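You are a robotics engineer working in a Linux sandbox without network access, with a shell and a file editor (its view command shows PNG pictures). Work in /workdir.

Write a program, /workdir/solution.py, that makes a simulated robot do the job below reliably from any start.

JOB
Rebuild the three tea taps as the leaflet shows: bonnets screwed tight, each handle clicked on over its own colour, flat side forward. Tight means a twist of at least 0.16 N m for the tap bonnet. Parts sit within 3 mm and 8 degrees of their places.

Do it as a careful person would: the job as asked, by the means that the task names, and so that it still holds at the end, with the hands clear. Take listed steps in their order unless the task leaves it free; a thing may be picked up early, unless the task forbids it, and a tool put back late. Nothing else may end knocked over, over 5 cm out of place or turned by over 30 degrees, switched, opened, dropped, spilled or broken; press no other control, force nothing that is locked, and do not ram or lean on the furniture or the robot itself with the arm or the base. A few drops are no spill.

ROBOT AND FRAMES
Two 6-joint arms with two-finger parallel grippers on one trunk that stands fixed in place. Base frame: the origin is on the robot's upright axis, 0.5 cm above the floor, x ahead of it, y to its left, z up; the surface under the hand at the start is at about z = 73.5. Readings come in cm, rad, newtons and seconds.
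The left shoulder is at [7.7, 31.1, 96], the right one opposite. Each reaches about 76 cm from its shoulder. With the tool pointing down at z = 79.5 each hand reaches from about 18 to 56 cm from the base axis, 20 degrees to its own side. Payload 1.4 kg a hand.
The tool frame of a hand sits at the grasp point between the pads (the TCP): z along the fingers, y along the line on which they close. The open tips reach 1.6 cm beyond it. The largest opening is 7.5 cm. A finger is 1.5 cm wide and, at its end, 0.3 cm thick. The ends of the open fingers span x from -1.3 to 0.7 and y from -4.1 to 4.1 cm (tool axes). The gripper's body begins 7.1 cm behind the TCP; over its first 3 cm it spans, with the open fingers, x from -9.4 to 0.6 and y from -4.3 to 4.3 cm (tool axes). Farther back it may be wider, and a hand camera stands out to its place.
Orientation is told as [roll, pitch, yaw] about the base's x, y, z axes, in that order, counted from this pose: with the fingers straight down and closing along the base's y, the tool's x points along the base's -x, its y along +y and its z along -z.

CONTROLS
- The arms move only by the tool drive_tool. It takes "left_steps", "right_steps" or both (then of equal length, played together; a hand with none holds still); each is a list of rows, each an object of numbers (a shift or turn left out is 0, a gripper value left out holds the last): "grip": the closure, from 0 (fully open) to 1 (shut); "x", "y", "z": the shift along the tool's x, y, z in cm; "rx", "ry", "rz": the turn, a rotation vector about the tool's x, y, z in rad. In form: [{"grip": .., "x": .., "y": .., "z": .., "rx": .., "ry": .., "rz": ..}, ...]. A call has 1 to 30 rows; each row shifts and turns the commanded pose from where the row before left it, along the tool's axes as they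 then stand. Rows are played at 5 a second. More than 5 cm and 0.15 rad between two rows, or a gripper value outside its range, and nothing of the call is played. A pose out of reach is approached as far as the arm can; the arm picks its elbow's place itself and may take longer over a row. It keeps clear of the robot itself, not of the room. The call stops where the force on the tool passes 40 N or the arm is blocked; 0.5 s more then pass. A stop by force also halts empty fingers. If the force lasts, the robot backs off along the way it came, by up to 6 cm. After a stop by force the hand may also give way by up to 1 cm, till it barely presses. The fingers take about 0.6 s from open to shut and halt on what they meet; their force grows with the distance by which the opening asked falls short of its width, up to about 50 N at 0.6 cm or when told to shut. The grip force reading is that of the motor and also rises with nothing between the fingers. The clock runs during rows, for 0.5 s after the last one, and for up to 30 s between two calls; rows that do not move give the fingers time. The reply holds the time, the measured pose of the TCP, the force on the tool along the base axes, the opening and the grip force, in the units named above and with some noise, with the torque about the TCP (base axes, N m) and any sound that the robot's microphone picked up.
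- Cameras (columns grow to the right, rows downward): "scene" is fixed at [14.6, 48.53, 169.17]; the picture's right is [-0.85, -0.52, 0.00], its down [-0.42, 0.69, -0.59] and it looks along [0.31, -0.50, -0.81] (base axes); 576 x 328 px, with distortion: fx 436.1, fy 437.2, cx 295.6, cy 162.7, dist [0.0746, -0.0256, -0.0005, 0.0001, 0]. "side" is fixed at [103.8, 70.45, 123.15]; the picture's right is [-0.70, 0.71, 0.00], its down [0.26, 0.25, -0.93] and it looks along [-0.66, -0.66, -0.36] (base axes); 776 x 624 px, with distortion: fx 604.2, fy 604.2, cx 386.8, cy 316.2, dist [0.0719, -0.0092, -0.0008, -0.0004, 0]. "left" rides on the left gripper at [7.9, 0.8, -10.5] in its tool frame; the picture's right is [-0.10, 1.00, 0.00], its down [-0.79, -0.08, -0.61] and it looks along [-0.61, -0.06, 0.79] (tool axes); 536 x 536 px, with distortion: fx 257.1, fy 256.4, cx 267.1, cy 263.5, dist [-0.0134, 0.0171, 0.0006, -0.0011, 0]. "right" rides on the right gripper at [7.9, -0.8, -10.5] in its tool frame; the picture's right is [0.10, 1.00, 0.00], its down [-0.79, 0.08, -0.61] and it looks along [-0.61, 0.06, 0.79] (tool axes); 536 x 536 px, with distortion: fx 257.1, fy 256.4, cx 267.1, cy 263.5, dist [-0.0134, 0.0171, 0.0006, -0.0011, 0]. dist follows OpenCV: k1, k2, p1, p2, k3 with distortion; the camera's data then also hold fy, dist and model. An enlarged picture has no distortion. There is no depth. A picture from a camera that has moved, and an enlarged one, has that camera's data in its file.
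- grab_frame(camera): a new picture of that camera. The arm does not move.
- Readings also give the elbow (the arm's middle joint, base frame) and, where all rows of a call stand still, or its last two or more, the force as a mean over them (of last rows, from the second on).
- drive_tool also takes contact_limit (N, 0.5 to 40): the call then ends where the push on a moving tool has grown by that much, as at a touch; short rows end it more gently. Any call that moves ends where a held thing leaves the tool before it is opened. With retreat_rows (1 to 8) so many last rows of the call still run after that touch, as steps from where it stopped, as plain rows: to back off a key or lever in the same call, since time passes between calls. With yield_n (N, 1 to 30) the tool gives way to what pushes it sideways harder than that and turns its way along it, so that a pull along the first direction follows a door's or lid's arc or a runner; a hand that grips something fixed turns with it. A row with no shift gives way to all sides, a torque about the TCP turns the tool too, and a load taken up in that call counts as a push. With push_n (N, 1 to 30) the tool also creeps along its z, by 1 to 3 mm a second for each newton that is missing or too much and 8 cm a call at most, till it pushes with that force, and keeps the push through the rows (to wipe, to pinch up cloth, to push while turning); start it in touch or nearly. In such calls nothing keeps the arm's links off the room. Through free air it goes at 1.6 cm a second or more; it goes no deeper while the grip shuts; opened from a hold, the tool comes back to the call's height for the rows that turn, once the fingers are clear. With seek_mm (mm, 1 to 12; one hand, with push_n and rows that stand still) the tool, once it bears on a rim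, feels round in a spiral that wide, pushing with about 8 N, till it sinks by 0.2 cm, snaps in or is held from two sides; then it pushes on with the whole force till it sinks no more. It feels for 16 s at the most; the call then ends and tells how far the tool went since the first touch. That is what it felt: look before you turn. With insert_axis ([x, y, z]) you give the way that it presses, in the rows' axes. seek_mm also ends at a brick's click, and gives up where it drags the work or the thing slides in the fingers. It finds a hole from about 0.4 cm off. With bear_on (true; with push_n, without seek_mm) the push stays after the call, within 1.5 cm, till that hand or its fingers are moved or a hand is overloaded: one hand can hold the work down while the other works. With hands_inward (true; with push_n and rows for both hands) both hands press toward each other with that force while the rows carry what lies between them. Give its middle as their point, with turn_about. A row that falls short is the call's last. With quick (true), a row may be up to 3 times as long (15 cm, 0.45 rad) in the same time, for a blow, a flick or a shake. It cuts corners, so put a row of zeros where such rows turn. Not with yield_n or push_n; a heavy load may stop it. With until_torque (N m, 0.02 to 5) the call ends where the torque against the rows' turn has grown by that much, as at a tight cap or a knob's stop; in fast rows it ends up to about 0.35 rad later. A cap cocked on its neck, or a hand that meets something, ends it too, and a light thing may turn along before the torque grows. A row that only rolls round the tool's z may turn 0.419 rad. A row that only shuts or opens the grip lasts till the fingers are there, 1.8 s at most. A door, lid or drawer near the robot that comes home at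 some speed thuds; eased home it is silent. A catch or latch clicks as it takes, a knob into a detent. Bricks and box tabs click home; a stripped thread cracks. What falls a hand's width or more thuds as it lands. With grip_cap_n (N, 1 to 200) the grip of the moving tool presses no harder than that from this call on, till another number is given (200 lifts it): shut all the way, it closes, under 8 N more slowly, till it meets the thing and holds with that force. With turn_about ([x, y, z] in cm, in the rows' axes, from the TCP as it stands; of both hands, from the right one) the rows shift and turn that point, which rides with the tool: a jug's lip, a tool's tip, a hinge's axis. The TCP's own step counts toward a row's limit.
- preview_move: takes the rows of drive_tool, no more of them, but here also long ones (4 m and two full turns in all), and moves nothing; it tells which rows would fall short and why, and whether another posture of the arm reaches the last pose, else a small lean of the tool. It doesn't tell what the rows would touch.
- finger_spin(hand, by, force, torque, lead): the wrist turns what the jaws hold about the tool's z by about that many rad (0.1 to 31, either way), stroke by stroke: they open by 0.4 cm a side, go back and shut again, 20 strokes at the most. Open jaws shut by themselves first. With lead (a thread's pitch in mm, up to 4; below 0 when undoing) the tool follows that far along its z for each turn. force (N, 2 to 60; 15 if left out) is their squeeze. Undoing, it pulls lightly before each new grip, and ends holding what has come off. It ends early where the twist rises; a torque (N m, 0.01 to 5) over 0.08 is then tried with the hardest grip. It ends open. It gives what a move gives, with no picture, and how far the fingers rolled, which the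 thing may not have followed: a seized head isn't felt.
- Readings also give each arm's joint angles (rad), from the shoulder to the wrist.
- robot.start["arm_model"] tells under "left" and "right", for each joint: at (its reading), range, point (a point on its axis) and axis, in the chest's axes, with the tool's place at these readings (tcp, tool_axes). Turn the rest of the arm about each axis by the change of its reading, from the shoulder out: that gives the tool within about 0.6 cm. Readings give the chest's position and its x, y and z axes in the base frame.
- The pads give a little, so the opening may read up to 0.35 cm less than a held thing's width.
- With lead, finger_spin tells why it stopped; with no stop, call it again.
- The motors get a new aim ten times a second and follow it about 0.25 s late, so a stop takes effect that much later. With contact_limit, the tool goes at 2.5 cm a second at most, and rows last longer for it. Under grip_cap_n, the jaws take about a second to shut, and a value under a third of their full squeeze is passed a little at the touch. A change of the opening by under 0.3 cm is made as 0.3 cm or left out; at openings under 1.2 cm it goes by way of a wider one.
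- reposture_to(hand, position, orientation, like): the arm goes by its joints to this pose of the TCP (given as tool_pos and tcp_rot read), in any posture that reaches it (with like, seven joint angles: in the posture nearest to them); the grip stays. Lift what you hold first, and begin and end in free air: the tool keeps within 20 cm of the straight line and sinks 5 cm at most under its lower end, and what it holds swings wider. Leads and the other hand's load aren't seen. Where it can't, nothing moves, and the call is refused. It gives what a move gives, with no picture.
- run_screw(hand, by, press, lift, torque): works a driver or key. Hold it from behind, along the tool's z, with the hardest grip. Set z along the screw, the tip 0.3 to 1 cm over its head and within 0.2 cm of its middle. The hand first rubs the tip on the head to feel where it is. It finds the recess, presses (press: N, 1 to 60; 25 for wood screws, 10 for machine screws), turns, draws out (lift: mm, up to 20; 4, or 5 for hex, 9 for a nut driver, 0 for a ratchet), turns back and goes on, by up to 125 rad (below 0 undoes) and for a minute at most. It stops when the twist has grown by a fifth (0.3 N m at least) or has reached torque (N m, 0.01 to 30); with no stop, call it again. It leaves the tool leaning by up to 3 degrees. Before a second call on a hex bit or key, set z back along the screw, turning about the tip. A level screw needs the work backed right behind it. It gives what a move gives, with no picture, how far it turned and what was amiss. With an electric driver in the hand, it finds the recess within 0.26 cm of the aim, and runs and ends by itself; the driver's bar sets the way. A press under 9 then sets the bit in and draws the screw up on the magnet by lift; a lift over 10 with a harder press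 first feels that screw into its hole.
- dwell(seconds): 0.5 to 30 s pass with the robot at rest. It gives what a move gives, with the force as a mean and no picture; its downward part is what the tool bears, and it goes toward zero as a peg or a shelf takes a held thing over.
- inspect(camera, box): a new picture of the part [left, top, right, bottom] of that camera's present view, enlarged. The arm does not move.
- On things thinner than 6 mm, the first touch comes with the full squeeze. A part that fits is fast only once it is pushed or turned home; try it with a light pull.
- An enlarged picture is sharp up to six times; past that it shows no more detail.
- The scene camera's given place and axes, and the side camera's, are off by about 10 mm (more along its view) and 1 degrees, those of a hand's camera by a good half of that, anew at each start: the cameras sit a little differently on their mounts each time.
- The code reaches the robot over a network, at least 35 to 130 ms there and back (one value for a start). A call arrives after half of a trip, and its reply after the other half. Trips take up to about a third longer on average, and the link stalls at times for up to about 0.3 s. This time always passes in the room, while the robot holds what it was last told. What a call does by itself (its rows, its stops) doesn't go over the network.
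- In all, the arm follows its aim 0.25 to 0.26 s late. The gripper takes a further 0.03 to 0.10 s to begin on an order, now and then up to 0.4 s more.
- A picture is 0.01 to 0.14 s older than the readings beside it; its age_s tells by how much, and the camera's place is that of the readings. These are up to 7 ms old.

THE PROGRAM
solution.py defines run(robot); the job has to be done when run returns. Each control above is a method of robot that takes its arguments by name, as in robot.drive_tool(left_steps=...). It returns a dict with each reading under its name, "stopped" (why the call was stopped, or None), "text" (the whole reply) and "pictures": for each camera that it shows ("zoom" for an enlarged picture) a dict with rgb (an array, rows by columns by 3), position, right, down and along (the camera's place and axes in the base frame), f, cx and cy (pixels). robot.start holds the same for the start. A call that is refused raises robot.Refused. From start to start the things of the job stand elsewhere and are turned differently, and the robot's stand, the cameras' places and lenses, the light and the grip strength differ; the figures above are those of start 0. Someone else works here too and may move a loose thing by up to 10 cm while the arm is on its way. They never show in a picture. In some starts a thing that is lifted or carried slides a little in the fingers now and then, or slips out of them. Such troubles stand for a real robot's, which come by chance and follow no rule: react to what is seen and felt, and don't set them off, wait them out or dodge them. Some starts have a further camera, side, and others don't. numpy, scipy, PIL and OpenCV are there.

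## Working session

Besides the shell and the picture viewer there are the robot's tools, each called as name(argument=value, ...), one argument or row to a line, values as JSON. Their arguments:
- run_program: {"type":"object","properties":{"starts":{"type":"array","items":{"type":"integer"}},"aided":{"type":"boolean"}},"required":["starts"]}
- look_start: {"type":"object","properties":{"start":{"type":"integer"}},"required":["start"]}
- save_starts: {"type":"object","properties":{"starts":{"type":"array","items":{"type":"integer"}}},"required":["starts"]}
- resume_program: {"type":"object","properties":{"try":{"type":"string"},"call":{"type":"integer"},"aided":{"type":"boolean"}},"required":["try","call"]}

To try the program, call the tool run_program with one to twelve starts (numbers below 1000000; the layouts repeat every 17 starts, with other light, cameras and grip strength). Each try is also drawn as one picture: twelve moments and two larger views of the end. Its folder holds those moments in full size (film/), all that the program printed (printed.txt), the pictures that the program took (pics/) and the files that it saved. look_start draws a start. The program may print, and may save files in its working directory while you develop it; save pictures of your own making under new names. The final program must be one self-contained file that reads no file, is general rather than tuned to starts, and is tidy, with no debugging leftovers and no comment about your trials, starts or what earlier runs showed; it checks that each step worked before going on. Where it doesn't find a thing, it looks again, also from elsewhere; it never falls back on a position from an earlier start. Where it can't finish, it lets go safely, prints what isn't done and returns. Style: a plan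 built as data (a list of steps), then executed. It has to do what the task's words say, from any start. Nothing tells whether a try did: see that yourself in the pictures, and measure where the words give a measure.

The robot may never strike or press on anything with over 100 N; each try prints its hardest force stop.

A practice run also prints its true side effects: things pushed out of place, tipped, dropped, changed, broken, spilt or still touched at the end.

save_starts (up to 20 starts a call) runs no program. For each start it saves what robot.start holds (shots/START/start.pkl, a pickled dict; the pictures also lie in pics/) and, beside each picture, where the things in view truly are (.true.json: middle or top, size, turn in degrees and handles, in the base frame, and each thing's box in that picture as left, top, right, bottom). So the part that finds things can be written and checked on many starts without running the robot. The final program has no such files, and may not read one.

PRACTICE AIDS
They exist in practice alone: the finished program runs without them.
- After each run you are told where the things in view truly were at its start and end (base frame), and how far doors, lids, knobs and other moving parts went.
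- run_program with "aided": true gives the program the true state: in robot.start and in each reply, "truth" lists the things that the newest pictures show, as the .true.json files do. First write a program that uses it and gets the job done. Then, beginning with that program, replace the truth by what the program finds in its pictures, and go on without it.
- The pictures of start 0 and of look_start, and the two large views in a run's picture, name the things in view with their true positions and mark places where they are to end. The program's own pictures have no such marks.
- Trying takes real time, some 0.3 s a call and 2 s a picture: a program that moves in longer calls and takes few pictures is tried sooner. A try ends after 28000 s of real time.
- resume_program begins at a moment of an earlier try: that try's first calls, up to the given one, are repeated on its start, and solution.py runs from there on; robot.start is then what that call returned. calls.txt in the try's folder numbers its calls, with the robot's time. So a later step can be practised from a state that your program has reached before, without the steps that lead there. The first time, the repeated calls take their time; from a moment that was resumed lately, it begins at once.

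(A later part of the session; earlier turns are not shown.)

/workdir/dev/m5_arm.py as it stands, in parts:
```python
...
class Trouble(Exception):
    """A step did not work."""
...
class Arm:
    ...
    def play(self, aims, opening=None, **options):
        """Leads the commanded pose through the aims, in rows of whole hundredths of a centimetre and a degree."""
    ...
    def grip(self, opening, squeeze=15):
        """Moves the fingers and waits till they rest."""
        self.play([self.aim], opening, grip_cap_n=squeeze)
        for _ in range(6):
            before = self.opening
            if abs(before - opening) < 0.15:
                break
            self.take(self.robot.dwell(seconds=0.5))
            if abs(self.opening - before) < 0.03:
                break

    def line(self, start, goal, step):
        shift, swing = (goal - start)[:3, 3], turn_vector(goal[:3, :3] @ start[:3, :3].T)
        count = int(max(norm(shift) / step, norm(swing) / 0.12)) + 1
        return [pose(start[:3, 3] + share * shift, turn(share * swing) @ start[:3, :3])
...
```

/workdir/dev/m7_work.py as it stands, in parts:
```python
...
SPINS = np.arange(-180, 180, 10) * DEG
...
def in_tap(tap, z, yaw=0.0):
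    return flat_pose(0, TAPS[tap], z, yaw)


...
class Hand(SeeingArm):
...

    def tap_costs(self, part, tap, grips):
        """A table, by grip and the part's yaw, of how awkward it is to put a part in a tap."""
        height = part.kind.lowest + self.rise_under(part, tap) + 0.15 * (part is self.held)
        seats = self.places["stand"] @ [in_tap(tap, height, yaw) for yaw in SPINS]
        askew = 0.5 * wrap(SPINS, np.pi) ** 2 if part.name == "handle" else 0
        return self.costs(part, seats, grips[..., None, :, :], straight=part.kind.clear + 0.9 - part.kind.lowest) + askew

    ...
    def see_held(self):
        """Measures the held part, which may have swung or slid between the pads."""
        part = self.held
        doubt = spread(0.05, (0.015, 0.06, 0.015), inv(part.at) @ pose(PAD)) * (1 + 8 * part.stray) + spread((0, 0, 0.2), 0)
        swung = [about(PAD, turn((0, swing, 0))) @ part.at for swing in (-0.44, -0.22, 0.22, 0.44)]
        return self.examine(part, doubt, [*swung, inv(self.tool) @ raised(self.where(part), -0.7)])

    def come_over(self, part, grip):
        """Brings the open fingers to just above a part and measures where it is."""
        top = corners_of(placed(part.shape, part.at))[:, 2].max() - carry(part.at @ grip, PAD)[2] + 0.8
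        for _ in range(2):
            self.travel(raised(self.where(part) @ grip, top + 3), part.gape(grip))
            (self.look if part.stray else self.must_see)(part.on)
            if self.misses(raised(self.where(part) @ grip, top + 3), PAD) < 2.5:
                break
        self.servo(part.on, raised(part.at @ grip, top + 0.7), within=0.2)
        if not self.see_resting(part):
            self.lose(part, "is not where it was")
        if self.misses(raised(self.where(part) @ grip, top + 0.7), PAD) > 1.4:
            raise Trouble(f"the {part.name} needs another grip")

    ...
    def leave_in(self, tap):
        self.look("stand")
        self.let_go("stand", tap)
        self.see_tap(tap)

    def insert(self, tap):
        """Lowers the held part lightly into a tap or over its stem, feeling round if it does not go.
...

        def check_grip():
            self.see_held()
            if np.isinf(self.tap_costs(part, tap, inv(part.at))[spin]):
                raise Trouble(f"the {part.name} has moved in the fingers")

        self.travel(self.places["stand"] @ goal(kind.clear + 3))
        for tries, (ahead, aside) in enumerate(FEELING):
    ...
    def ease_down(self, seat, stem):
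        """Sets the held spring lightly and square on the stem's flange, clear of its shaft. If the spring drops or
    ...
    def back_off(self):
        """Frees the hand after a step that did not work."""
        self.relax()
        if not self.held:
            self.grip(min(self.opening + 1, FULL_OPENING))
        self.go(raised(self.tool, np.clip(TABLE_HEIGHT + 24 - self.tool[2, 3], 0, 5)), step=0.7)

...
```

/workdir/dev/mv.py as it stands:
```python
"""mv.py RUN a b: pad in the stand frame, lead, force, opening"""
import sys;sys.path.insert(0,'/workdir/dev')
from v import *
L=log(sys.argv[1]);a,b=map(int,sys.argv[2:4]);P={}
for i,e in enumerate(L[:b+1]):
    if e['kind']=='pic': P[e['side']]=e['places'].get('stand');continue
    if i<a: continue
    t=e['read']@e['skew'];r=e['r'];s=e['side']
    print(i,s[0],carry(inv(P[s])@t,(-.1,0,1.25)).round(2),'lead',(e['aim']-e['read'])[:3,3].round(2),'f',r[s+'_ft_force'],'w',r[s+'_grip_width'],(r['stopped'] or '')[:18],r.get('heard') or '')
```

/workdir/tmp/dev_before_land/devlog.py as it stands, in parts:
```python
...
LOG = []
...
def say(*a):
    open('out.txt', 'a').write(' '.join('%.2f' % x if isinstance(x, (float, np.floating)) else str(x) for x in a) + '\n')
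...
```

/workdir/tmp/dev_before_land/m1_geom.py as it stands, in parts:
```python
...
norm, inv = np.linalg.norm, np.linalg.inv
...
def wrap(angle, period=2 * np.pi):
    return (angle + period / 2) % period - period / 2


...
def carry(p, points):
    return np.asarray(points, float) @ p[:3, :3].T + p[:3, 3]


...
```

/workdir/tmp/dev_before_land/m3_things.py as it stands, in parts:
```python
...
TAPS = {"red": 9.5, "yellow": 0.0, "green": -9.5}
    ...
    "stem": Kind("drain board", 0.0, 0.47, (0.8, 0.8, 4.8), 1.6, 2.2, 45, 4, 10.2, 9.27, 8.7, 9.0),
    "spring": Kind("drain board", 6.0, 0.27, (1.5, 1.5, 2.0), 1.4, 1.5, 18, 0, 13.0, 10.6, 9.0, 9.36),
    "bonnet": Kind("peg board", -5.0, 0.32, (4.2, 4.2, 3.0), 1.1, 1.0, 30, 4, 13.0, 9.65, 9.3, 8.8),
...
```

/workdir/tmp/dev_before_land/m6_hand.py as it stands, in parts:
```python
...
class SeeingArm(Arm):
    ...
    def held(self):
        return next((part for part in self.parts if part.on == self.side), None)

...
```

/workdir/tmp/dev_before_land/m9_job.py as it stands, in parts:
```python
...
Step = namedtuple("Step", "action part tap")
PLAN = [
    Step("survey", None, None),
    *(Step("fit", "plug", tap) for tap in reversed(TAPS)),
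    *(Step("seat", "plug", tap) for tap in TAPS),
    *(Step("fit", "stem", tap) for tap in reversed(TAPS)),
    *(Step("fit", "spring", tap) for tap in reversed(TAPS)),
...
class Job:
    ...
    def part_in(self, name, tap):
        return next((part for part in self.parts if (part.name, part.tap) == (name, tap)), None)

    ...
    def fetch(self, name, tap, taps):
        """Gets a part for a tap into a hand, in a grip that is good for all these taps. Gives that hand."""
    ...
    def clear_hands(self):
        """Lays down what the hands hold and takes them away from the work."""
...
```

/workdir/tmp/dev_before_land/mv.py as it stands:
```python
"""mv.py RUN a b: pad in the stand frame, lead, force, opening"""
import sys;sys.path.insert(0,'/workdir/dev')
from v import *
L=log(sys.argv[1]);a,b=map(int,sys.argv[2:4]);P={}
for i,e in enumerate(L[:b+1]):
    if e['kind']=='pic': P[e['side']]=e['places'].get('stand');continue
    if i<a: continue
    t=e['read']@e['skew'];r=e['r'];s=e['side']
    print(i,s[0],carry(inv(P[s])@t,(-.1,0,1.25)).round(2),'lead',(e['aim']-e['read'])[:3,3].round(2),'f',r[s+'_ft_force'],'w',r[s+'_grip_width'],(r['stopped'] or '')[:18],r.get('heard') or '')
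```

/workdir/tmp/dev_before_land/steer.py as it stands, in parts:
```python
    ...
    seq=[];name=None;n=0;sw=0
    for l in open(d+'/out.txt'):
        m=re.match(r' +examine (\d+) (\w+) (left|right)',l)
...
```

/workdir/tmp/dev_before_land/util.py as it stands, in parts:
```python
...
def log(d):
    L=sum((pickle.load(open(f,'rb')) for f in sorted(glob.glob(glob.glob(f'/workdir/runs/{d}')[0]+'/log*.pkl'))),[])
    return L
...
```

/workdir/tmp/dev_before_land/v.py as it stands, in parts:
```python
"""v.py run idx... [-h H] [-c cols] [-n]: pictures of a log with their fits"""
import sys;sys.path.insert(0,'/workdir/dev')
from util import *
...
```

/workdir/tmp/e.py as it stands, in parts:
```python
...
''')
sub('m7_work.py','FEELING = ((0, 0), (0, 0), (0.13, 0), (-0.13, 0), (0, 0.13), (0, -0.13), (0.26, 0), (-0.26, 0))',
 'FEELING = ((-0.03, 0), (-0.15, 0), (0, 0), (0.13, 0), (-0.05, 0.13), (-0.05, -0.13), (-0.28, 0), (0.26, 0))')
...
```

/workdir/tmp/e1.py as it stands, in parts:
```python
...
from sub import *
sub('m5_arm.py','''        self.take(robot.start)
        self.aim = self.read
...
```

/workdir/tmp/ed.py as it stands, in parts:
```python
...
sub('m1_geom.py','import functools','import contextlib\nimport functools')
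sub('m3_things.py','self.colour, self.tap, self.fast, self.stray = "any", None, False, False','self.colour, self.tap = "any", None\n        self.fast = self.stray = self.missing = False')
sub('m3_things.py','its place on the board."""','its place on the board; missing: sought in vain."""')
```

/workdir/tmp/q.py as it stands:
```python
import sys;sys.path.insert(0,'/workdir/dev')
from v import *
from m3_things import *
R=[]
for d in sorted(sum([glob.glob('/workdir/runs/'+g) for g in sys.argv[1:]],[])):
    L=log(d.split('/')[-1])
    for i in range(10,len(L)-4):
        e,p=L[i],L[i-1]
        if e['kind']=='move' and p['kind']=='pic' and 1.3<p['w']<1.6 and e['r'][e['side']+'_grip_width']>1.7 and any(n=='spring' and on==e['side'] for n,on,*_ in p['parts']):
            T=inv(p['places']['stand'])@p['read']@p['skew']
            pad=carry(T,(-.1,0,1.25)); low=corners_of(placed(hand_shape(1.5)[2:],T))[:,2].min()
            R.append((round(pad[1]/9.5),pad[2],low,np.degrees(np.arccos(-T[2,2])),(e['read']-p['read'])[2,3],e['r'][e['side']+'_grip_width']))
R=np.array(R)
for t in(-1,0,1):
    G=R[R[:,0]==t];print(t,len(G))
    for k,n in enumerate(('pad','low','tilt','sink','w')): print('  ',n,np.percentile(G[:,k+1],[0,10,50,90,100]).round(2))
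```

```bash
cd /workdir; python3 - <<'E'
import sys; sys.path.insert(0,'dev'); from sub import *
sub('m5_arm.py','''        """Moves the fingers and waits till they rest."""''','''        """Moves the fingers and waits till they rest. Where something keeps them from opening, they ease off it."""''',1)
sub('m5_arm.py','''            if abs(self.opening - before) < 0.03:
                break
''','''            if abs(self.opening - before) < 0.03:
                break
        if self.opening < opening - 0.5:
            self.play([self.aim] * 3, self.opening - 0.18)
            say('   !! JAM', len(LOG) - 1, before, self.opening)  #dev
''',1)
sub('m7_work.py','''        def check_grip():
            self.see_held()
            if np.isinf(self.tap_costs(part, tap, inv(part.at))[spin]):
                raise Trouble(f"the {part.name} has moved in the fingers")

''','',1)
sub('m7_work.py','''            check_grip()
''','''            self.check_grip(tap, SPINS[spin])
''',2)
sub('m7_work.py','''    def come_over(self, part, grip):''','''    def check_grip(self, tap, yaw):
        """Measures the held part and checks that the fingers can still bring it into the tap at this yaw."""
        self.see_held()
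        if np.isinf(self.tap_costs(self.held, tap, inv(self.held.at), [yaw])).all():
            raise Trouble(f"the {self.held.name} has moved in the fingers")

    def come_over(self, part, grip):''',1)
sub('m7_work.py','def tap_costs(self, part, tap, grips):','def tap_costs(self, part, tap, grips, yaws=SPINS):',1)
sub('m7_work.py','[in_tap(tap, height, yaw) for yaw in SPINS]','[in_tap(tap, height, yaw) for yaw in yaws]',1)
sub('m3_things.py','(1.5, 1.5, 2.0), 1.4, 1.5, 18','(1.5, 1.5, 2.0), 1.4, 1.6, 18',1)
E
cat > dev/x14.py <<'E'
# experiment: spring put on and taken off again and again
BUDGET = 2300
PLAN[:] = [s for s in PLAN if s.part in (None, 'plug', 'stem')] + [Step('cycle', 'spring', None)]
def cycle(self, *_):
    def once(name, tap):
        hand = self.fetch(name, tap, [tap])
        part, seated = hand.held, hand.insert(tap)
        self.part_in('stem', tap).sprung = True
        hand.ease_down(seated, self.part_in('stem', tap))
        hand.leave_in(tap)
        return part.sits and self.part_in('stem', tap).sits
    for k, tap in enumerate(reversed(TAPS)):
        end = len(LOG) + (BUDGET - 250 - len(LOG)) / (3 - k)
        for n in range(12):
            say('STEP', 99, 'call', len(LOG), 'fit spring', tap, 'attempt 0')
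            try: ok = once('spring', tap)
            except Trouble as t:
                say('TROUBLE', len(LOG) - 1, t); ok = any(h.held for h in self.hands) or (n == 0 and self.part_in('stem', tap) and not self.part_in('stem', tap).sprung)
                for h in self.hands: h.back_off()
            say('CYC', tap, n, ok)
            if not ok or len(LOG) > end: break
        if any(h.held for h in self.hands): self.clear_hands()
        for p in self.parts: p.missing = not p.on
Job.cycle = cycle
Job.survey = functools.cache(Job.survey)
E
python3 dev/build.py x14.py
```

```text
(no output)
```

```bash
cd /workdir; export OMP_NUM_THREADS=1; python3 - <<'E'
import sys; sys.path.insert(0,'dev'); from sub import *
sub('m7_work.py','askew = 0.5 * wrap(SPINS, np.pi) ** 2','askew = 0.5 * wrap(np.array(yaws), np.pi) ** 2',1)
E
python3 dev/build.py x14.py; sed -i 's/^R=np.array(R)/R=np.array(R)/; s/            R.append((round/            if e["r"][e["side"]+"_grip_width"]<2.5: print(d,i)\n            R.append((round/' tmp/q.py; python3 tmp/q.py '040*' '041*' '042*' | head -1
```

```text
/workdir/runs/040_start345 614
```

```bash
cd /workdir; export OMP_NUM_THREADS=1; python3 dev/mv.py 040_start345 604 622
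```

```text
604 l [ 0.04  0.08 11.62] lead [-0.27 -0.16 -0.85] f [0.0, 0.1, 0.5] w 1.46  
606 l [-0.04  0.14 11.28] lead [-0.22 -0.24 -0.75] f [-1.9, 1.0, 0.0] w 1.46  
607 l [ 0.08  0.05 11.17] lead [-0.33 -0.21 -0.89] f [1.0, 0.3, 0.0] w 1.46  
608 l [-0.06  0.04 10.83] lead [-0.25 -0.19 -0.81] f [-2.3, 2.0, 0.1] w 1.46  
609 l [-0.02 -0.   10.7 ] lead [-0.28 -0.15 -0.93] f [-0.5, 0.9, 0.1] w 1.46  
610 l [-0.02 -0.01 10.48] lead [-0.29 -0.13 -0.84] f [2.1, -0.5, 0.9] w 1.46  
614 l [ 0.01 -0.01 10.42] lead [-0.28 -0.13 -0.77] f [1.4, 0.3, 2.4] w 1.79  
615 l [ 0.01 -0.01 10.42] lead [-0.28 -0.13 -0.77] f [0.7, 1.0, 3.1] w 1.79  
616 l [ 0.06 -0.02 10.65] lead [ 0.04 -0.1   4.25] f [4.7, -2.4, -14.6] w 1.79  
620 l [ 0.03 -0.   10.29] lead [ 0.03 -0.11  4.37] f [4.8, -1.3, 1.4] w 1.79  
621 l [12.19 34.13  7.13] lead [-0.26  0.15 -1.  ] f [-0.2, -0.7, 0.8] w 2.86  
```

run_program(
  starts=[360,361,363,364,365,368,369,370],
  aided=true,
)

```text
start 360: the program ran to its end; ended at 2054 s after 2122 calls; force stops 0; side effects: none; picture: runs/046_start360/film.png
truly, at the start (base frame, cm): rubber seat plug middle [42.5, 34.6, 75.8], turned -90.0 degrees; white stem middle [48.5, 34.7, 76.4], turned -90.0 degrees; steel spring middle [54.5, 34.7, 75.8], turned -90.0 degrees; rubber seat plug middle [42.5, 29.1, 75.8], turned -90.0 degrees; white stem middle [48.5, 29.2, 76.4], turned -90.0 degrees; steel spring middle [54.5, 29.2, 75.8], turned -90.0 degrees; rubber seat plug middle [42.5, 23.6, 75.8], turned -90.0 degrees; white stem middle [48.5, 23.7, 76.4], turned -90.0 degrees; steel spring middle [54.5, 23.7, 75.8], turned -90.0 degrees; tap bonnet middle [55.1, -22.3, 75.9], turned -52.0 degrees; red tap handle middle [66.0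, -20.8, 77.6], turned -52.0 degrees; tap bonnet middle [58.5, -26.7, 75.9], turned -52.0 degrees; yellow tap handle middle [69.3, -25.1, 77.6], turned -52.0 degrees; tap bonnet middle [61.8, -31.0, 75.9], turned -52.0 degrees; green tap handle middle [62.6, -16.5, 77.6], turned -52.0 degrees; blue drain board middle [48.5, 29.2, 74.2], turned -90.0 degrees
truly, at the end (base frame, cm): rubber seat plug middle [51.3, -5.8, 81.6], turned -161.0 degrees; white stem middle [51.4, -5.7, 84.2], turned -150.0 degrees; steel spring middle [48.9, 13.1, 83.9], turned -103.0 degrees; rubber seat plug middle [50.1, 3.7, 81.6], turned -125.0 degrees; white stem middle [50.1, 3.7, 84.2], turned -113.0 degrees; steel spring middle [51.4, -5.7, 83.9], turned -107.0 degrees; rubber seat plug middle [49.0, 13.1, 81.6], turned -137.0 degrees; white stem middle [49.0, 13.1, 84.3], turned -100.0 degrees; steel spring middle [50.0, 3.8, 83.9], turned -101.0 degrees; tap bonnet middle [55.1, -22.3, 75.9], turned -52.0 degrees; red tap handle middle [66.0, -20.8, 77.6], turned -52.0 degrees; tap bonnet middle [58.5, -26.7, 75.9], turned -52.0 degrees; yellow tap handle middle [69.3, -25.1, 77.6], turned -52.0 degrees; tap bonnet middle [61.8, -31.0, 75.9], turned -52.0 degrees; green tap handle middle [62.6, -16.5, 77.6], turned -52.0 degrees; blue drain board middle [48.5, 29.2, 74.2], turned -90.0 degrees

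start 361: the program ran to its end; ended at 894 s after 873 calls; force stops 0; side effects: tap spring1 is still touched; picture: runs/046_start361/film.png
truly, at the start (base frame, cm): rubber seat plug middle [44.4, 37.3, 76.6], turned -79.0 degrees; white stem middle [50.3, 38.4, 77.3], turned -79.0 degrees; steel spring middle [56.2, 39.6, 76.6], turned -79.0 degrees; rubber seat plug middle [45.5, 31.9, 76.6], turned -79.0 degrees; white stem middle [51.3, 33.0, 77.3], turned -79.0 degrees; steel spring middle [57.2, 34.2, 76.6], turned -79.0 degrees; rubber seat plug middle [46.5, 26.5, 76.6], turned -79.0 degrees; white stem middle [52.4, 27.6, 77.3], turned -79.0 degrees; steel spring middle [58.3, 28.8, 76.6], turned -79.0 degrees; tap bonnet middle [43.3, -18.2, 76.7], turned -71.0 degrees; red tap handle middle [54.0, -20.3, 78.4], turned -71.0 degrees; tap bonnet middle [45.1, -23.4, 76.7], turned -71.0 degrees; yellow tap handle middle [55.9, -25.5, 78.4], turned -71.0 degrees; tap bonnet middle [46.9, -28.6, 76.7], turned -71.0 degrees; green tap handle middle [52.2, -15.1, 78.4], turned -71.0 degrees; kitchen roll middle [54.7, 55.2, 85.9], turned -83.0 degrees
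truly, at the end (base frame, cm): rubber seat plug middle [49.9, 13.9, 82.4], turned -114.0 degrees; white stem middle [49.9, 13.9, 85.1], turned -114.0 degrees; steel spring middle [56.2, 39.6, 76.6], turned -79.0 degrees; rubber seat plug middle [51.0, 4.5, 82.4], turned -123.0 degrees; white stem middle [51.0, 4.4, 85.1], turned -124.0 degrees; steel spring middle [52.1, -5.1, 85.9], turned -101.0 degrees; rubber seat plug middle [52.1, -5.0, 82.4], turned -109.0 degrees; white stem middle [44.9, -4.8, 75.2], turned 128.0 degrees; steel spring middle [58.3, 28.8, 76.6], turned -79.0 degrees; tap bonnet middle [43.3, -18.2, 76.7], turned -71.0 degrees; red tap handle middle [54.0, -20.3, 78.4], turned -71.0 degrees; tap bonnet middle [45.1, -23.4, 76.7], turned -71.0 degrees; yellow tap handle middle [55.9, -25.5, 78.4], turned -71.0 degrees; tap bonnet middle [46.9, -28.6, 76.7], turned -71.0 degrees; green tap handle middle [52.2, -15.1, 78.4], turned -71.0 degrees; blue peg board middle [49.8, -21.7, 75.3], turned -71.0 degrees
.carry_out(step):
                                                                       ~~~~~~~~~~~~~^^^^^^
  File "solution.py", line 1844, in carry_out
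    getattr(self, other.action)(other.part, other.tap)
    ~~~~~~~~~~~~~~~~~~~~~~~~~~~^^^^^^^^^^^^^^^^^^^^^^^
  File "solution.py", line 1889, in cycle
    try: ok = once('spring', tap)
              ~~~~^^^^^^^^^^^^^^^
  File "solution.py", line 1881, in once
    self.part_in('stem', tap).sprung = True
    ^^^^^^^^^^^^^^^^^^^^^^^^^^^^^^^^
AttributeError: 'NoneType' object has no attribute 'sprung' and no __dict__ for setting new attributes

start 363: the program ran to its end; ended at 607 s after 538 calls; force stops 0; side effects: tap spring1 is still touched; picture: runs/046_start363/film.png
truly, at the start (base frame, cm): rubber seat plug middle [38.6, 32.7, 75.2], turned -70.0 degrees; white stem middle [44.3, 34.7, 75.9], turned -70.0 degrees; steel spring middle [49.9, 36.7, 75.2], turned -70.0 degrees; rubber seat plug middle [40.4, 27.5, 75.2], turned -70.0 degrees; white stem middle [46.1, 29.5, 75.9], turned -70.0 degrees; steel spring middle [51.7, 31.5, 75.2], turned -70.0 degrees; rubber seat plug middle [42.3, 22.3, 75.2], turned -70.0 degrees; white stem middle [47.9, 24.3, 75.9], turned -70.0 degrees; steel spring middle [53.6, 26.3, 75.2], turned -70.0 degrees; tap bonnet middle [44.8, -21.1, 75.3], turned -93.0 degrees; red tap handle middle [54.0, -27.0, 77.0], turned -93.0 degrees; tap bonnet middle [44.5, -26.6, 75.3], turned -93.0 degrees; yellow tap handle middle [53.8, -32.5, 77.0], turned -93.0 degrees; tap bonnet middle [44.3, -32.1, 75.3], turned -93.0 degrees; green tap handle middle [54.3, -21.5, 77.0], turned -93.0 degrees; blue drain board middle [46.1, 29.5, 73.6], turned -70.0 degrees
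truly, at the end (base frame, cm): rubber seat plug middle [48.1, 9.4, 81.0], turned -106.0 degrees; white stem middle [48.2, 9.4, 83.7], turned -107.0 degrees; steel spring middle [49.9, 36.7, 75.2], turned -70.0 degrees; rubber seat plug middle [48.6, -0.1, 81.0], turned -109.0 degrees; white stem middle [48.6, -0.1, 83.7], turned -121.0 degrees; steel spring middle [49.1, -9.7, 84.5], turned -121.0 degrees; rubber seat plug middle [49.1, -9.6, 81.1], turned -90.0 degrees; white stem middle [52.4, -3.8, 74.3], turned -179.0 degrees; steel spring middle [53.6, 26.3, 75.2], turned -70.0 degrees; tap bonnet middle [44.8, -21.1, 75.3], turned -93.0 degrees; red tap handle middle [54.0, -27.0, 77.0], turned -93.0 degrees; tap bonnet middle [44.5, -26.6, 75.3], turned -93.0 degrees; yellow tap handle middle [53.8, -32.5, 77.0], turned -93.0 degrees; tap bonnet middle [44.3, -32.1, 75.3], turned -93.0 degrees; green tap handle middle [54.3, -21.5, 77.0], turned -93.0 degrees; blue peg board middle [49.5, -26.8, 73.9], turned -93.0 degrees
.carry_out(step):
                                                                       ~~~~~~~~~~~~~^^^^^^
  File "solution.py", line 1844, in carry_out
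    getattr(self, other.action)(other.part, other.tap)
    ~~~~~~~~~~~~~~~~~~~~~~~~~~~^^^^^^^^^^^^^^^^^^^^^^^
  File "solution.py", line 1889, in cycle
    try: ok = once('spring', tap)
              ~~~~^^^^^^^^^^^^^^^
  File "solution.py", line 1881, in once
    self.part_in('stem', tap).sprung = True
    ^^^^^^^^^^^^^^^^^^^^^^^^^^^^^^^^
AttributeError: 'NoneType' object has no attribute 'sprung' and no __dict__ for setting new attributes

start 364: the program ran to its end; ended at 1156 s after 1151 calls; force stops 0; side effects: tap spring1 is still touched; picture: runs/046_start364/film.png
truly, at the start (base frame, cm): rubber seat plug middle [34.0, 33.2, 77.2], turned -86.0 degrees; white stem middle [40.0, 33.6, 77.8], turned -86.0 degrees; steel spring middle [45.9, 34.1, 77.2], turned -86.0 degrees; rubber seat plug middle [34.4, 27.7, 77.2], turned -86.0 degrees; white stem middle [40.4, 28.2, 77.8], turned -86.0 degrees; steel spring middle [46.3, 28.6, 77.2], turned -86.0 degrees; rubber seat plug middle [34.8, 22.2, 77.2], turned -86.0 degrees; white stem middle [40.8, 22.7, 77.8], turned -86.0 degrees; steel spring middle [46.7, 23.1, 77.2], turned -86.0 degrees; tap bonnet middle [51.5, -17.7, 77.3], turned -82.0 degrees; red tap handle middle [61.7, -21.8, 79.0], turned -82.0 degrees; tap bonnet middle [52.3, -23.2, 77.3], turned -82.0 degrees; yellow tap handle middle [62.5, -27.3, 79.0], turned -82.0 degrees; tap bonnet middle [53.1, -28.6, 77.3], turned -82.0 degrees; green tap handle middle [60.9, -16.4, 79.0], turned -82.0 degrees; blue drain board middle [40.4, 28.2, 75.6], turned -86.0 degrees
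truly, at the end (base frame, cm): rubber seat plug middle [52.5, 1.5, 83.0], turned -178.0 degrees; white stem middle [51.8, 11.1, 85.6], turned -116.0 degrees; steel spring middle [45.9, 34.1, 77.2], turned -86.0 degrees; rubber seat plug middle [51.7, 11.0, 83.0], turned -115.0 degrees; white stem middle [57.6, 16.2, 75.9], turned -171.0 degrees; steel spring middle [52.5, 1.6, 86.6], turned -93.0 degrees; rubber seat plug middle [53.4, -7.9, 83.0], turned -111.0 degrees; white stem middle [53.5, -7.9, 85.6], turned -51.0 degrees; steel spring middle [53.5, -8.0, 85.3], turned -112.0 degrees; tap bonnet middle [51.5, -17.7, 77.3], turned -82.0 degrees; red tap handle middle [61.7, -21.8, 79.0], turned -82.0 degrees; tap bonnet middle [52.3, -23.2, 77.3], turned -82.0 degrees; yellow tap handle middle [62.5, -27.3, 79.0], turned -82.0 degrees; tap bonnet middle [53.1, -28.6, 77.3], turned -82.0 degrees; green tap handle middle [60.9, -16.4, 79.0], turned -82.0 degrees; blue peg board middle [57.3, -22.4, 75.9], turned -82.0 degrees
.carry_out(step):
                                                                       ~~~~~~~~~~~~~^^^^^^
  File "solution.py", line 1844, in carry_out
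    getattr(self, other.action)(other.part, other.tap)
    ~~~~~~~~~~~~~~~~~~~~~~~~~~~^^^^^^^^^^^^^^^^^^^^^^^
  File "solution.py", line 1889, in cycle
    try: ok = once('spring', tap)
              ~~~~^^^^^^^^^^^^^^^
  File "solution.py", line 1881, in once
    self.part_in('stem', tap).sprung = True
    ^^^^^^^^^^^^^^^^^^^^^^^^^^^^^^^^
AttributeError: 'NoneType' object has no attribute 'sprung' and no __dict__ for setting new attributes

start 365: the program ran to its end; ended at 1241 s after 1300 calls; force stops 0; side effects: tap spring2 is still touched; picture: runs/046_start365/film.png
truly, at the start (base frame, cm): rubber seat plug middle [41.1, 36.1, 77.0], turned -106.0 degrees; white stem middle [46.8, 34.4, 77.7], turned -106.0 degrees; steel spring middle [52.6, 32.7, 77.0], turned -106.0 degrees; rubber seat plug middle [39.5, 30.8, 77.0], turned -106.0 degrees; white stem middle [45.3, 29.1, 77.7], turned -106.0 degrees; steel spring middle [51.0, 27.4, 77.0], turned -106.0 degrees; rubber seat plug middle [38.0, 25.5, 77.0], turned -106.0 degrees; white stem middle [43.7, 23.8, 77.7], turned -106.0 degrees; steel spring middle [49.5, 22.1, 77.0], turned -106.0 degrees; tap bonnet middle [55.1, -19.9, 77.1], turned -79.0 degrees; red tap handle middle [65.5, -23.4, 78.8], turned -79.0 degrees; tap bonnet middle [56.2, -25.3, 77.1], turned -79.0 degrees; yellow tap handle middle [66.6, -28.8, 78.8], turned -79.0 degrees; tap bonnet middle [57.3, -30.7, 77.1], turned -79.0 degrees; green tap handle middle [64.4, -18.0, 78.8], turned -79.0 degrees; blue drain board middle [45.3, 29.1, 75.4], turned -106.0 degrees
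truly, at the end (base frame, cm): rubber seat plug middle [48.8, -1.3, 82.8], turned -172.0 degrees; white stem middle [49.5, -10.7, 85.5], turned 129.0 degrees; steel spring middle [52.6, 32.7, 77.0], turned -106.0 degrees; rubber seat plug middle [48.2, 8.3, 82.8], turned -138.0 degrees; white stem middle [48.9, 8.0, 76.1], turned -147.0 degrees; steel spring middle [49.6, -10.7, 85.1], turned 171.0 degrees; rubber seat plug middle [49.5, -10.7, 82.8], turned -135.0 degrees; white stem middle [48.2, 8.3, 85.5], turned -127.0 degrees; steel spring middle [48.9, -1.2, 86.1], turned -119.0 degrees; tap bonnet middle [55.1, -19.9, 77.1], turned -79.0 degrees; red tap handle middle [65.5, -23.4, 78.8], turned -79.0 degrees; tap bonnet middle [56.2, -25.3, 77.1], turned -79.0 degrees; yellow tap handle middle [66.6, -28.8, 78.8], turned -79.0 degrees; tap bonnet middle [57.3, -30.7, 77.1], turned -79.0 degrees; green tap handle middle [64.4, -18.0, 78.8], turned -79.0 degrees; blue peg board middle [61.1, -24.3, 75.7], turned -79.0 degrees
.carry_out(step):
                                                                       ~~~~~~~~~~~~~^^^^^^
  File "solution.py", line 1844, in carry_out
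    getattr(self, other.action)(other.part, other.tap)
    ~~~~~~~~~~~~~~~~~~~~~~~~~~~^^^^^^^^^^^^^^^^^^^^^^^
  File "solution.py", line 1889, in cycle
    try: ok = once('spring', tap)
              ~~~~^^^^^^^^^^^^^^^
  File "solution.py", line 1881, in once
    self.part_in('stem', tap).sprung = True
    ^^^^^^^^^^^^^^^^^^^^^^^^^^^^^^^^
AttributeError: 'NoneType' object has no attribute 'sprung' and no __dict__ for setting new attributes

start 368: the program ran to its end; ended at 1591 s after 1608 calls; force stops 0; side effects: tap spring2 is still touched; picture: runs/046_start368/film.png
truly, at the start (base frame, cm): rubber seat plug middle [54.9, 26.5, 76.6], turned -97.0 degrees; white stem middle [60.9, 25.8, 77.3], turned -97.0 degrees; steel spring middle [66.9, 25.1, 76.6], turned -97.0 degrees; rubber seat plug middle [54.3, 21.0, 76.6], turned -97.0 degrees; white stem middle [60.3, 20.3, 77.3], turned -97.0 degrees; steel spring middle [66.2, 19.6, 76.6], turned -97.0 degrees; rubber seat plug middle [53.7, 15.6, 76.6], turned -97.0 degrees; white stem middle [59.6, 14.9, 77.3], turned -97.0 degrees; steel spring middle [65.6, 14.2, 76.6], turned -97.0 degrees; tap bonnet middle [41.5, -29.1, 76.7], turned -113.0 degrees; red tap handle middle [48.1, -37.9, 78.4], turned -113.0 degrees; tap bonnet middle [39.4, -34.2, 76.7], turned -113.0 degrees; yellow tap handle middle [46.0, -42.9, 78.4], turned -113.0 degrees; tap bonnet middle [37.2, -39.2, 76.7], turned -113.0 degrees; green tap handle middle [50.3, -32.8, 78.4], turned -113.0 degrees; blue peg board middle [44.0, -36.1, 75.3], turned -113.0 degrees
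truly, at the end (base frame, cm): rubber seat plug middle [50.3, -6.2, 82.4], turned -133.0 degrees; white stem middle [49.6, -15.7, 85.1], turned -138.0 degrees; steel spring middle [49.7, -15.7, 84.7], turned -152.0 degrees; rubber seat plug middle [51.0, 3.2, 82.5], turned -114.0 degrees; white stem middle [52.4, -0.5, 75.7], turned 34.0 degrees; steel spring middle [32.1, -16.5, 75.4], turned -80.0 degrees; rubber seat plug middle [49.6, -15.7, 82.4], turned -105.0 degrees; white stem middle [36.6, 7.9, 75.2], turned 81.0 degrees; steel spring middle [50.9, 3.4, 85.8], turned -122.0 degrees; tap bonnet middle [41.5, -29.1, 76.7], turned -113.0 degrees; red tap handle middle [48.1, -37.9, 78.4], turned -113.0 degrees; tap bonnet middle [39.4, -34.2, 76.7], turned -113.0 degrees; yellow tap handle middle [46.0, -42.9, 78.4], turned -113.0 degrees; tap bonnet middle [37.2, -39.2, 76.7], turned -113.0 degrees; green tap handle middle [50.3, -32.8, 78.4], turned -113.0 degrees; blue drain board middle [60.2, 20.3, 75.0], turned -97.0 degrees
.carry_out(step):
                                                                       ~~~~~~~~~~~~~^^^^^^
  File "solution.py", line 1844, in carry_out
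    getattr(self, other.action)(other.part, other.tap)
    ~~~~~~~~~~~~~~~~~~~~~~~~~~~^^^^^^^^^^^^^^^^^^^^^^^
  File "solution.py", line 1889, in cycle
    try: ok = once('spring', tap)
              ~~~~^^^^^^^^^^^^^^^
  File "solution.py", line 1881, in once
    self.part_in('stem', tap).sprung = True
    ^^^^^^^^^^^^^^^^^^^^^^^^^^^^^^^^
AttributeError: 'NoneType' object has no attribute 'sprung' and no __dict__ for setting new attributes

start 369: the program ran to its end; ended at 810 s after 880 calls; force stops 0; side effects: tap spring1 is still touched; picture: runs/046_start369/film.png
truly, at the start (base frame, cm): rubber seat plug middle [53.2, 30.0, 76.0], turned -73.0 degrees; white stem middle [58.9, 31.8, 76.7], turned -73.0 degrees; steel spring middle [64.7, 33.6, 76.0], turned -73.0 degrees; rubber seat plug middle [54.9, 24.8, 76.0], turned -73.0 degrees; white stem middle [60.6, 26.6, 76.7], turned -73.0 degrees; steel spring middle [66.3, 28.4, 76.0], turned -73.0 degrees; rubber seat plug middle [56.5, 19.5, 76.0], turned -73.0 degrees; white stem middle [62.2, 21.3, 76.7], turned -73.0 degrees; steel spring middle [68.0, 23.1, 76.0], turned -73.0 degrees; tap bonnet middle [37.6, -25.7, 76.1], turned -89.0 degrees; red tap handle middle [47.2, -31.1, 77.8], turned -89.0 degrees; tap bonnet middle [37.7, -31.2, 76.1], turned -89.0 degrees; yellow tap handle middle [47.2, -36.6, 77.8], turned -89.0 degrees; tap bonnet middle [37.7, -36.7, 76.1], turned -89.0 degrees; green tap handle middle [47.1, -25.6, 77.8], turned -89.0 degrees; blue peg board middle [42.7, -31.1, 74.7], turned -89.0 degrees
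truly, at the end (base frame, cm): rubber seat plug middle [50.5, -2.7, 81.8], turned -118.0 degrees; white stem middle [50.5, -2.8, 84.5], turned -129.0 degrees; steel spring middle [64.6, 33.6, 76.0], turned -72.0 degrees; rubber seat plug middle [50.7, -12.2, 81.8], turned -120.0 degrees; white stem middle [26.7, -15.7, 74.6], turned 154.0 degrees; steel spring middle [50.9, -12.2, 85.4], turned -114.0 degrees; rubber seat plug middle [50.3, 6.8, 81.8], turned -90.0 degrees; white stem middle [50.3, 6.7, 84.5], turned -99.0 degrees; steel spring middle [67.9, 23.1, 76.0], turned -72.0 degrees; tap bonnet middle [37.6, -25.7, 76.1], turned -89.0 degrees; red tap handle middle [47.2, -31.1, 77.8], turned -89.0 degrees; tap bonnet middle [37.7, -31.2, 76.1], turned -89.0 degrees; yellow tap handle middle [47.2, -36.6, 77.8], turned -89.0 degrees; tap bonnet middle [37.7, -36.7, 76.1], turned -89.0 degrees; green tap handle middle [47.1, -25.6, 77.8], turned -89.0 degrees; blue peg board middle [42.7, -31.1, 74.7], turned -89.0 degrees
.carry_out(step):
                                                                       ~~~~~~~~~~~~~^^^^^^
  File "solution.py", line 1844, in carry_out
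    getattr(self, other.action)(other.part, other.tap)
    ~~~~~~~~~~~~~~~~~~~~~~~~~~~^^^^^^^^^^^^^^^^^^^^^^^
  File "solution.py", line 1889, in cycle
    try: ok = once('spring', tap)
              ~~~~^^^^^^^^^^^^^^^
  File "solution.py", line 1881, in once
    self.part_in('stem', tap).sprung = True
    ^^^^^^^^^^^^^^^^^^^^^^^^^^^^^^^^
AttributeError: 'NoneType' object has no attribute 'sprung' and no __dict__ for setting new attributes

start 370: the program ran to its end; ended at 1710 s after 1865 calls; force stops 1, the hardest at 46 N; side effects: none; picture: runs/046_start370/film.png
truly, at the start (base frame, cm): rubber seat plug middle [47.9, 24.7, 75.8], turned -61.0 degrees; white stem middle [53.2, 27.6, 76.4], turned -61.0 degrees; steel spring middle [58.4, 30.5, 75.8], turned -61.0 degrees; rubber seat plug middle [50.6, 19.9, 75.8], turned -61.0 degrees; white stem middle [55.9, 22.8, 76.4], turned -61.0 degrees; steel spring middle [61.1, 25.7, 75.8], turned -61.0 degrees; rubber seat plug middle [53.3, 15.1, 75.8], turned -61.0 degrees; white stem middle [58.5, 18.0, 76.4], turned -61.0 degrees; steel spring middle [63.8, 20.9, 75.8], turned -61.0 degrees; tap bonnet middle [52.0, -22.4, 75.9], turned -89.0 degrees; red tap handle middle [61.7, -27.7, 77.6], turned -89.0 degrees; tap bonnet middle [52.2, -27.9, 75.9], turned -89.0 degrees; yellow tap handle middle [61.8, -33.2, 77.6], turned -89.0 degrees; tap bonnet middle [52.3, -33.4, 75.9], turned -89.0 degrees; green tap handle middle [61.5, -22.2, 77.6], turned -89.0 degrees; kitchen roll middle [62.4, 45.3, 85.1], turned -91.0 degrees
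truly, at the end (base frame, cm): rubber seat plug middle [52.1, 4.9, 81.6], turned -80.0 degrees; white stem middle [44.9, -16.3, 74.3], turned 101.0 degrees; steel spring middle [51.7, -14.0, 83.9], turned -72.0 degrees; rubber seat plug middle [51.9, -4.4, 81.6], turned -68.0 degrees; white stem middle [55.2, 1.3, 74.8], turned -35.0 degrees; steel spring middle [30.0, -12.0, 74.3], turned 3.0 degrees; rubber seat plug middle [51.8, -14.0, 81.6], turned -91.0 degrees; white stem middle [51.8, -14.1, 84.2], turned -101.0 degrees; steel spring middle [55.0, 1.2, 74.8], turned 104.0 degrees; tap bonnet middle [52.0, -22.4, 75.9], turned -89.0 degrees; red tap handle middle [61.7, -27.7, 77.6], turned -89.0 degrees; tap bonnet middle [52.2, -27.9, 75.9], turned -89.0 degrees; yellow tap handle middle [61.8, -33.2, 77.6], turned -89.0 degrees; tap bonnet middle [52.3, -33.4, 75.9], turned -89.0 degrees; green tap handle middle [61.5, -22.2, 77.6], turned -89.0 degrees; kitchen roll middle [62.4, 45.3, 85.1], turned -91.0 degrees
```

```bash
cd /workdir; export OMP_NUM_THREADS=1; cat > dev/out.py <<'E'
"""out.py GLOB..: when did a stem leave its tap"""
import sys;sys.path.insert(0,'/workdir/dev')
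from v import *
for d in sorted(sum([glob.glob('/workdir/runs/'+g) for g in sys.argv[1:]],[])):
    L=log(d.split('/')[-1]);TR=lambda k:(L[k].get('truth') or L[k].get('r',{}).get('truth') or [])
    txt=open(d+'/out.txt').read().split('\n')
    print('==',d[-12:],' '.join(l[4:].replace(' True','+').replace(' False','-').replace('green ','g').replace('yellow ','y').replace('red ','r') for l in txt if l.startswith('CYC')))
    for l in txt:
        if l.startswith('TROUBLE') or '!!' in l: print('   ',l[:130])
E
python3 dev/out.py '046*'; python3 dev/rel3.py '046*'
```

```text
== 046_start360 g0+ g1+ g2+ g3+ g4+ g5+ g6+ y0+ y1+ y2+ y3+ y4+ y5+ y6+ r0+ r1+ r2+ r3+ r4+ r5+ r6+ r7+ r8+
    TROUBLE 149 the plug is askew in the red tap
    TROUBLE 176 the plug slipped out of the fingers
== 046_start361 g0+ g1+ g2+ g3+ g4+
    TROUBLE 596 the spring does not settle on its stem
    TROUBLE 839 a part did not stay in the green tap
== 046_start363 g0+ g1+
    TROUBLE 28 the plug is not where it was
       !! 504 568.40 None thud
    TROUBLE 506 a part did not stay in the green tap
== 046_start364 g0+ g1+ g2+ g3+ g4+ g5+ g6+ g7+ y0+ y1+ y2+
    TROUBLE 1105 a part did not stay in the yellow tap
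== 046_start365 g0+ g1+ g2+ g3+ g4+ g5+ g6+ g7+ y0+ y1+ y2+ y3+
       !! 1267 1206.60 None thud
    TROUBLE 1269 a part did not stay in the yellow tap
== 046_start368 g0+ g1+ g2+ g3+ g4+ g5+ g6+ g7+ g8+ y0+ y1+ y2+ y3+ y4+ y5+ y6+ y7+ y8+ y9+ y10+ y11+ r0+ r1+
    TROUBLE 526 the spring does not go into the green tap
    TROUBLE 1428 the spring does not go into the yellow tap
    TROUBLE 1437 the spring does not go into the yellow tap
    TROUBLE 1446 the spring does not go into the yellow tap
    TROUBLE 1455 the spring does not go into the yellow tap
    TROUBLE 1464 the spring does not go into the yellow tap
    TROUBLE 1473 the spring does not go into the yellow tap
    TROUBLE 1574 a part did not stay in the red tap
== 046_start369 g0+ g1+ g2+ g3+ g4+ g5+ g6+
    TROUBLE 844 a part did not stay in the green tap
== 046_start370 g0+ g1+ g2+ g3+ g4+ g5+ g6+ g7+ g8+ y0+ y1+ y2+ y3+ y4+ y5+ y6- r0+ r1+ r2-
       !! JAM 1285 1.84 1.53
       !! 1448 1341.80 stopped in row 1 (right hand): the force on the tool passed its limit at 46 N (the readings are from after the 
    TROUBLE 1450 the fingers missed the spring
       !! 1840 1671.00 None thud
    TROUBLE 1844 a part did not stay in the red tap
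86 1
tt
   0.00 n  76 fling  0  yaw>=3 0.01  >=8 0.00
   1.00 n   9 fling  0  yaw>=3 0.11  >=8 0.11
   2.00 n   1 fling  1  yaw>=3 1.00  >=8 1.00
gap
  -0.10 n  12 fling  0  yaw>=3 0.00  >=8 0.00
   0.00 n  70 fling  0  yaw>=3 0.01  >=8 0.01
   0.10 n   3 fling  0  yaw>=3 0.33  >=8 0.00
drop
  -0.10 n   4 fling  0  yaw>=3 0.00  >=8 0.00
   0.00 n  65 fling  0  yaw>=3 0.02  >=8 0.02
   0.10 n  15 fling  0  yaw>=3 0.00  >=8 0.00
   0.20 n   1 fling  0  yaw>=3 1.00  >=8 0.00
ecc
   0.00 n  27 fling  0  yaw>=3 0.04  >=8 0.00
   0.10 n  57 fling  0  yaw>=3 0.02  >=8 0.02
   0.20 n   1 fling  0  yaw>=3 0.00  >=8 0.00
ts
   0.00 n  15 fling  0  yaw>=3 0.07  >=8 0.00
   1.00 n  49 fling  0  yaw>=3 0.00  >=8 0.00
   2.00 n  16 fling  0  yaw>=3 0.00  >=8 0.00
   3.00 n   5 fling  0  yaw>=3 0.20  >=8 0.20
z
   8.30 n   1 fling  0  yaw>=3 0.00  >=8 0.00
   8.90 n   1 fling  0  yaw>=3 0.00  >=8 0.00
   9.00 n   1 fling  0  yaw>=3 0.00  >=8 0.00
   9.20 n  19 fling  0  yaw>=3 0.05  >=8 0.00
   9.30 n  59 fling  0  yaw>=3 0.00  >=8 0.00
   9.40 n   4 fling  0  yaw>=3 0.25  >=8 0.25
```

```bash
cd /workdir; export OMP_NUM_THREADS=1; cat dev/track.py; cat > dev/pull.py <<'E'
"""pull.py GLOB..: first moment a stem is off its seat (truth) after the stems were fitted"""
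import sys;sys.path.insert(0,'/workdir/dev')
from v import *
for d in sorted(sum([glob.glob('/workdir/runs/'+g) for g in sys.argv[1:]],[])):
    L=log(d.split('/')[-1]);TR=lambda k:(L[k].get('truth') or L[k].get('r',{}).get('truth') or [])
    txt=open(d+'/out.txt').read().split('\n')
    S=[int(l.split()[3]) for l in txt if l.startswith('STEP') and 'spring' in l]
    P={};last=-99
    for i,e in enumerate(L):
        if e['kind']=='pic': P[e['side']]=e['places'].get('stand');continue
        if i<S[0]: continue
        pad=carry(e['read']@e['skew'],(-.1,0,1.25));loc=carry(inv(P[e['side']]),pad)
        if abs(loc[0])>1.5 or loc[2]>16: continue
        near=lambda n:[t for t in TR(i) if n in t['name'] and norm((pad-t['centre'])[:2])<2.5 and t['centre'][2]>pad[2]-8]
        pl,st,sp=near('plug'),near('stem'),near('spring')
        if st and sp and (st[0]['tilt']>8 or (pl and st[0]['centre'][2]-pl[0]['centre'][2]>3)) and i>last+40:
            last=i;print(d[-3:],i,'step+%d'%(i-max(s for s in S if s<=i)),loc.round(1),'w',e['r'][e['side']+'_grip_width'],'stem',st[0]['centre'],st[0]['tilt'],'spring',sp[0]['centre'],sp[0]['tilt'])
E
python3 dev/pull.py '046*'; for s in 361:839 363:506 364:1105 365:1269 368:1574 369:844; do grep -n -B14 "TROUBLE ${s#*:}" runs/046_start${s%:*}/out.txt | grep -E "closed|TROUBLE|examine|STEP" | cut -c1-180; echo; done
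```

```text
"""track.py RUN first last name... : true places (stand frame of the moving hand) of parts near the pads"""
import sys;sys.path.insert(0,'/workdir/dev')
from v import *
L=log(sys.argv[1]);a,b=int(sys.argv[2]),int(sys.argv[3]);pl={}
for i,e in enumerate(L[:b+1]):
    if e['kind']=='pic' and 'stand' in e['places']: pl[e['side']]=e['places']['stand']
    if i<a or e['kind']=='scene': continue
    T=(e.get('truth') or e.get('r',{}).get('truth') or []);S=inv(pl[e['side']]);pad=carry(e['read']@e['skew'],(-.1,0,1.25))
    s='%d %s pad %s'%(i,e['kind'][0],carry(S,pad).round(2))
    if e['kind']=='move': r=e['r'];s+=' w%.2f F%s t%.1f'%(r[e['side']+'_grip_width'],np.round(r[e['side']+'_ft_force']).astype(int),r['time'])
    for t in T:
        if any(n in t['name'] for n in sys.argv[4:]) and norm(pad-t['centre'])<8: s+=' | %s %s %s'%(t['name'].split()[-1][:3],np.array(t['centre']),t['tilt'])
    print(re.sub(' +',' ',s))
361 509 step+88 [ 0.2 -9.7 11. ] w 1.46 stem [52.4, -5.3, 85.2] 10 spring [52.3, -5.3, 84.9] 3
361 564 step+143 [ 0.2 -9.8 11.5] w 1.46 stem [52.3, -5.4, 85.2] 11 spring [52.4, -5.4, 85.3] 4
370 1701 step+83 [ 0.7  9.1 15. ] w 1.43 stem [52.5, 5.0, 84.4] 10 spring [52.8, 4.6, 87.8] 2
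818-STEP 99 call 823 fit spring green attempt 0
824-   examine 828 spring stand 0.48 223 moved [-0. -0. -0.] [-0.32  0.44 -3.64] alt 0 TRUE [52.1, -5.0, 84.7] tilt 0 yaw -104.0 d [ 0.2 -0.2 -0.3]
827-   closed 834 1.46 [-0.04 -0.01 -0.4 ]
830-   examine 839 stem stand 0.32 124 moved [-1.32 -0.94  0.33] [ 13.29 -32.92  40.2 ] alt 36 TRUE [51.0, 4.4, 85.1] tilt 0 yaw -124.0 d [ -0.  -10.5  -0.1]
831:TROUBLE 839 a part did not stay in the green tap

445-   examine 495 spring stand 0.42 295 moved [-0.    0.01 -0.01] [-1.31 -0.23 -4.83] alt 0 TRUE [49.1, -9.6, 83.3] tilt 0 yaw -137.0 d [0.1 0.6 0.4]
448-   closed 501 1.45 [0.05 0.05 0.25]
452-   examine 506 stem stand 0.32 126 moved [-0.88 -0.74  0.37] [ 13.37 -25.74  20.06] alt 20 TRUE [48.6, -0.1, 83.7] tilt 0 yaw -121.0 d [-0.3 -9.7  0.7]
453:TROUBLE 506 a part did not stay in the green tap

1093-STEP 99 call 1085 fit spring yellow attempt 0
1099-   examine 1090 spring stand 0.57 148 moved [-0.02  0.01  0.01] [ 0.38  0.87 -4.11] alt 0 TRUE [52.4, 1.6, 85.3] tilt 0 yaw -99.0 d [ 0.4 -0.1 -0.4]
1102-   closed 1100 1.47 [ 0.01 -0.06 -0.04]
1105-   examine 1105 stem stand 0.35 95 moved [-1.08  0.73 -0.08] [-26.23 -27.4   38.77] alt 39 TRUE [51.8, 11.1, 85.6] tilt 0 yaw -116.0 d [-0.1 -8.7 -0.4]
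1106:TROUBLE 1105 a part did not stay in the yellow tap

1273-STEP 99 call 1251 fit spring yellow attempt 0
1279-   examine 1256 spring stand 0.43 207 moved [-0.03 -0.02  0.02] [-0.17 -0.38 -4.82] alt 0 TRUE [48.9, -1.2, 85.1] tilt 0 yaw -120.0 d [ 0.1 -0.1 -0.4]
1282-   closed 1264 1.47 [-0.13 -0.01 -0.07]
1286-   examine 1269 stem stand 0.38 107 moved [-0.84 -0.62 -0.45] [  1.71 -41.61  67.6 ] alt 36 TRUE [49.5, -10.7, 85.5] tilt 0 yaw 129.0 d [-1.2  8.7 -0.7]
1287:TROUBLE 1269 a part did not stay in the yellow tap

1523-STEP 99 call 1559 fit spring red attempt 0
1529-   examine 1564 spring stand 0.51 231 moved [-0.04  0.03  0.04] [-0.59  0.16 -1.4 ] alt 0 TRUE [50.9, 3.4, 84.7] tilt 0 yaw -125.0 d [ 0.2 -0.2 -0. ]
1532-   closed 1569 1.46 [-0.05  0.02  0.03]
1535-   examine 1574 stem stand 0.40 105 moved [-1.05  0.88 -0.05] [-24.82 -27.8   19.84] alt 39 TRUE [52.4, -0.5, 75.7] tilt 99 yaw 34.0 d [-2.3  4.5  9.3]
1536:TROUBLE 1574 a part did not stay in the red tap

788-STEP 99 call 825 fit spring green attempt 0
794-   examine 830 spring stand 0.46 220 moved [-0.   -0.01  0.04] [ 0.46 -1.02  2.59] alt 0 TRUE [50.6, -12.3, 84.1] tilt 0 yaw -112.0 d [0.1 0.4 0.2]
797-   closed 839 1.43 [0.08 0.03 0.04]
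800-   examine 844 stem stand 0.24 108 moved [-0.8  -0.96 -0.09] [  3.68 -25.59  39.27] alt 20 TRUE [50.5, -2.8, 84.5] tilt 0 yaw -129.0 d [ -0.6 -10.1   0.1]
801:TROUBLE 844 a part did not stay in the green tap
```

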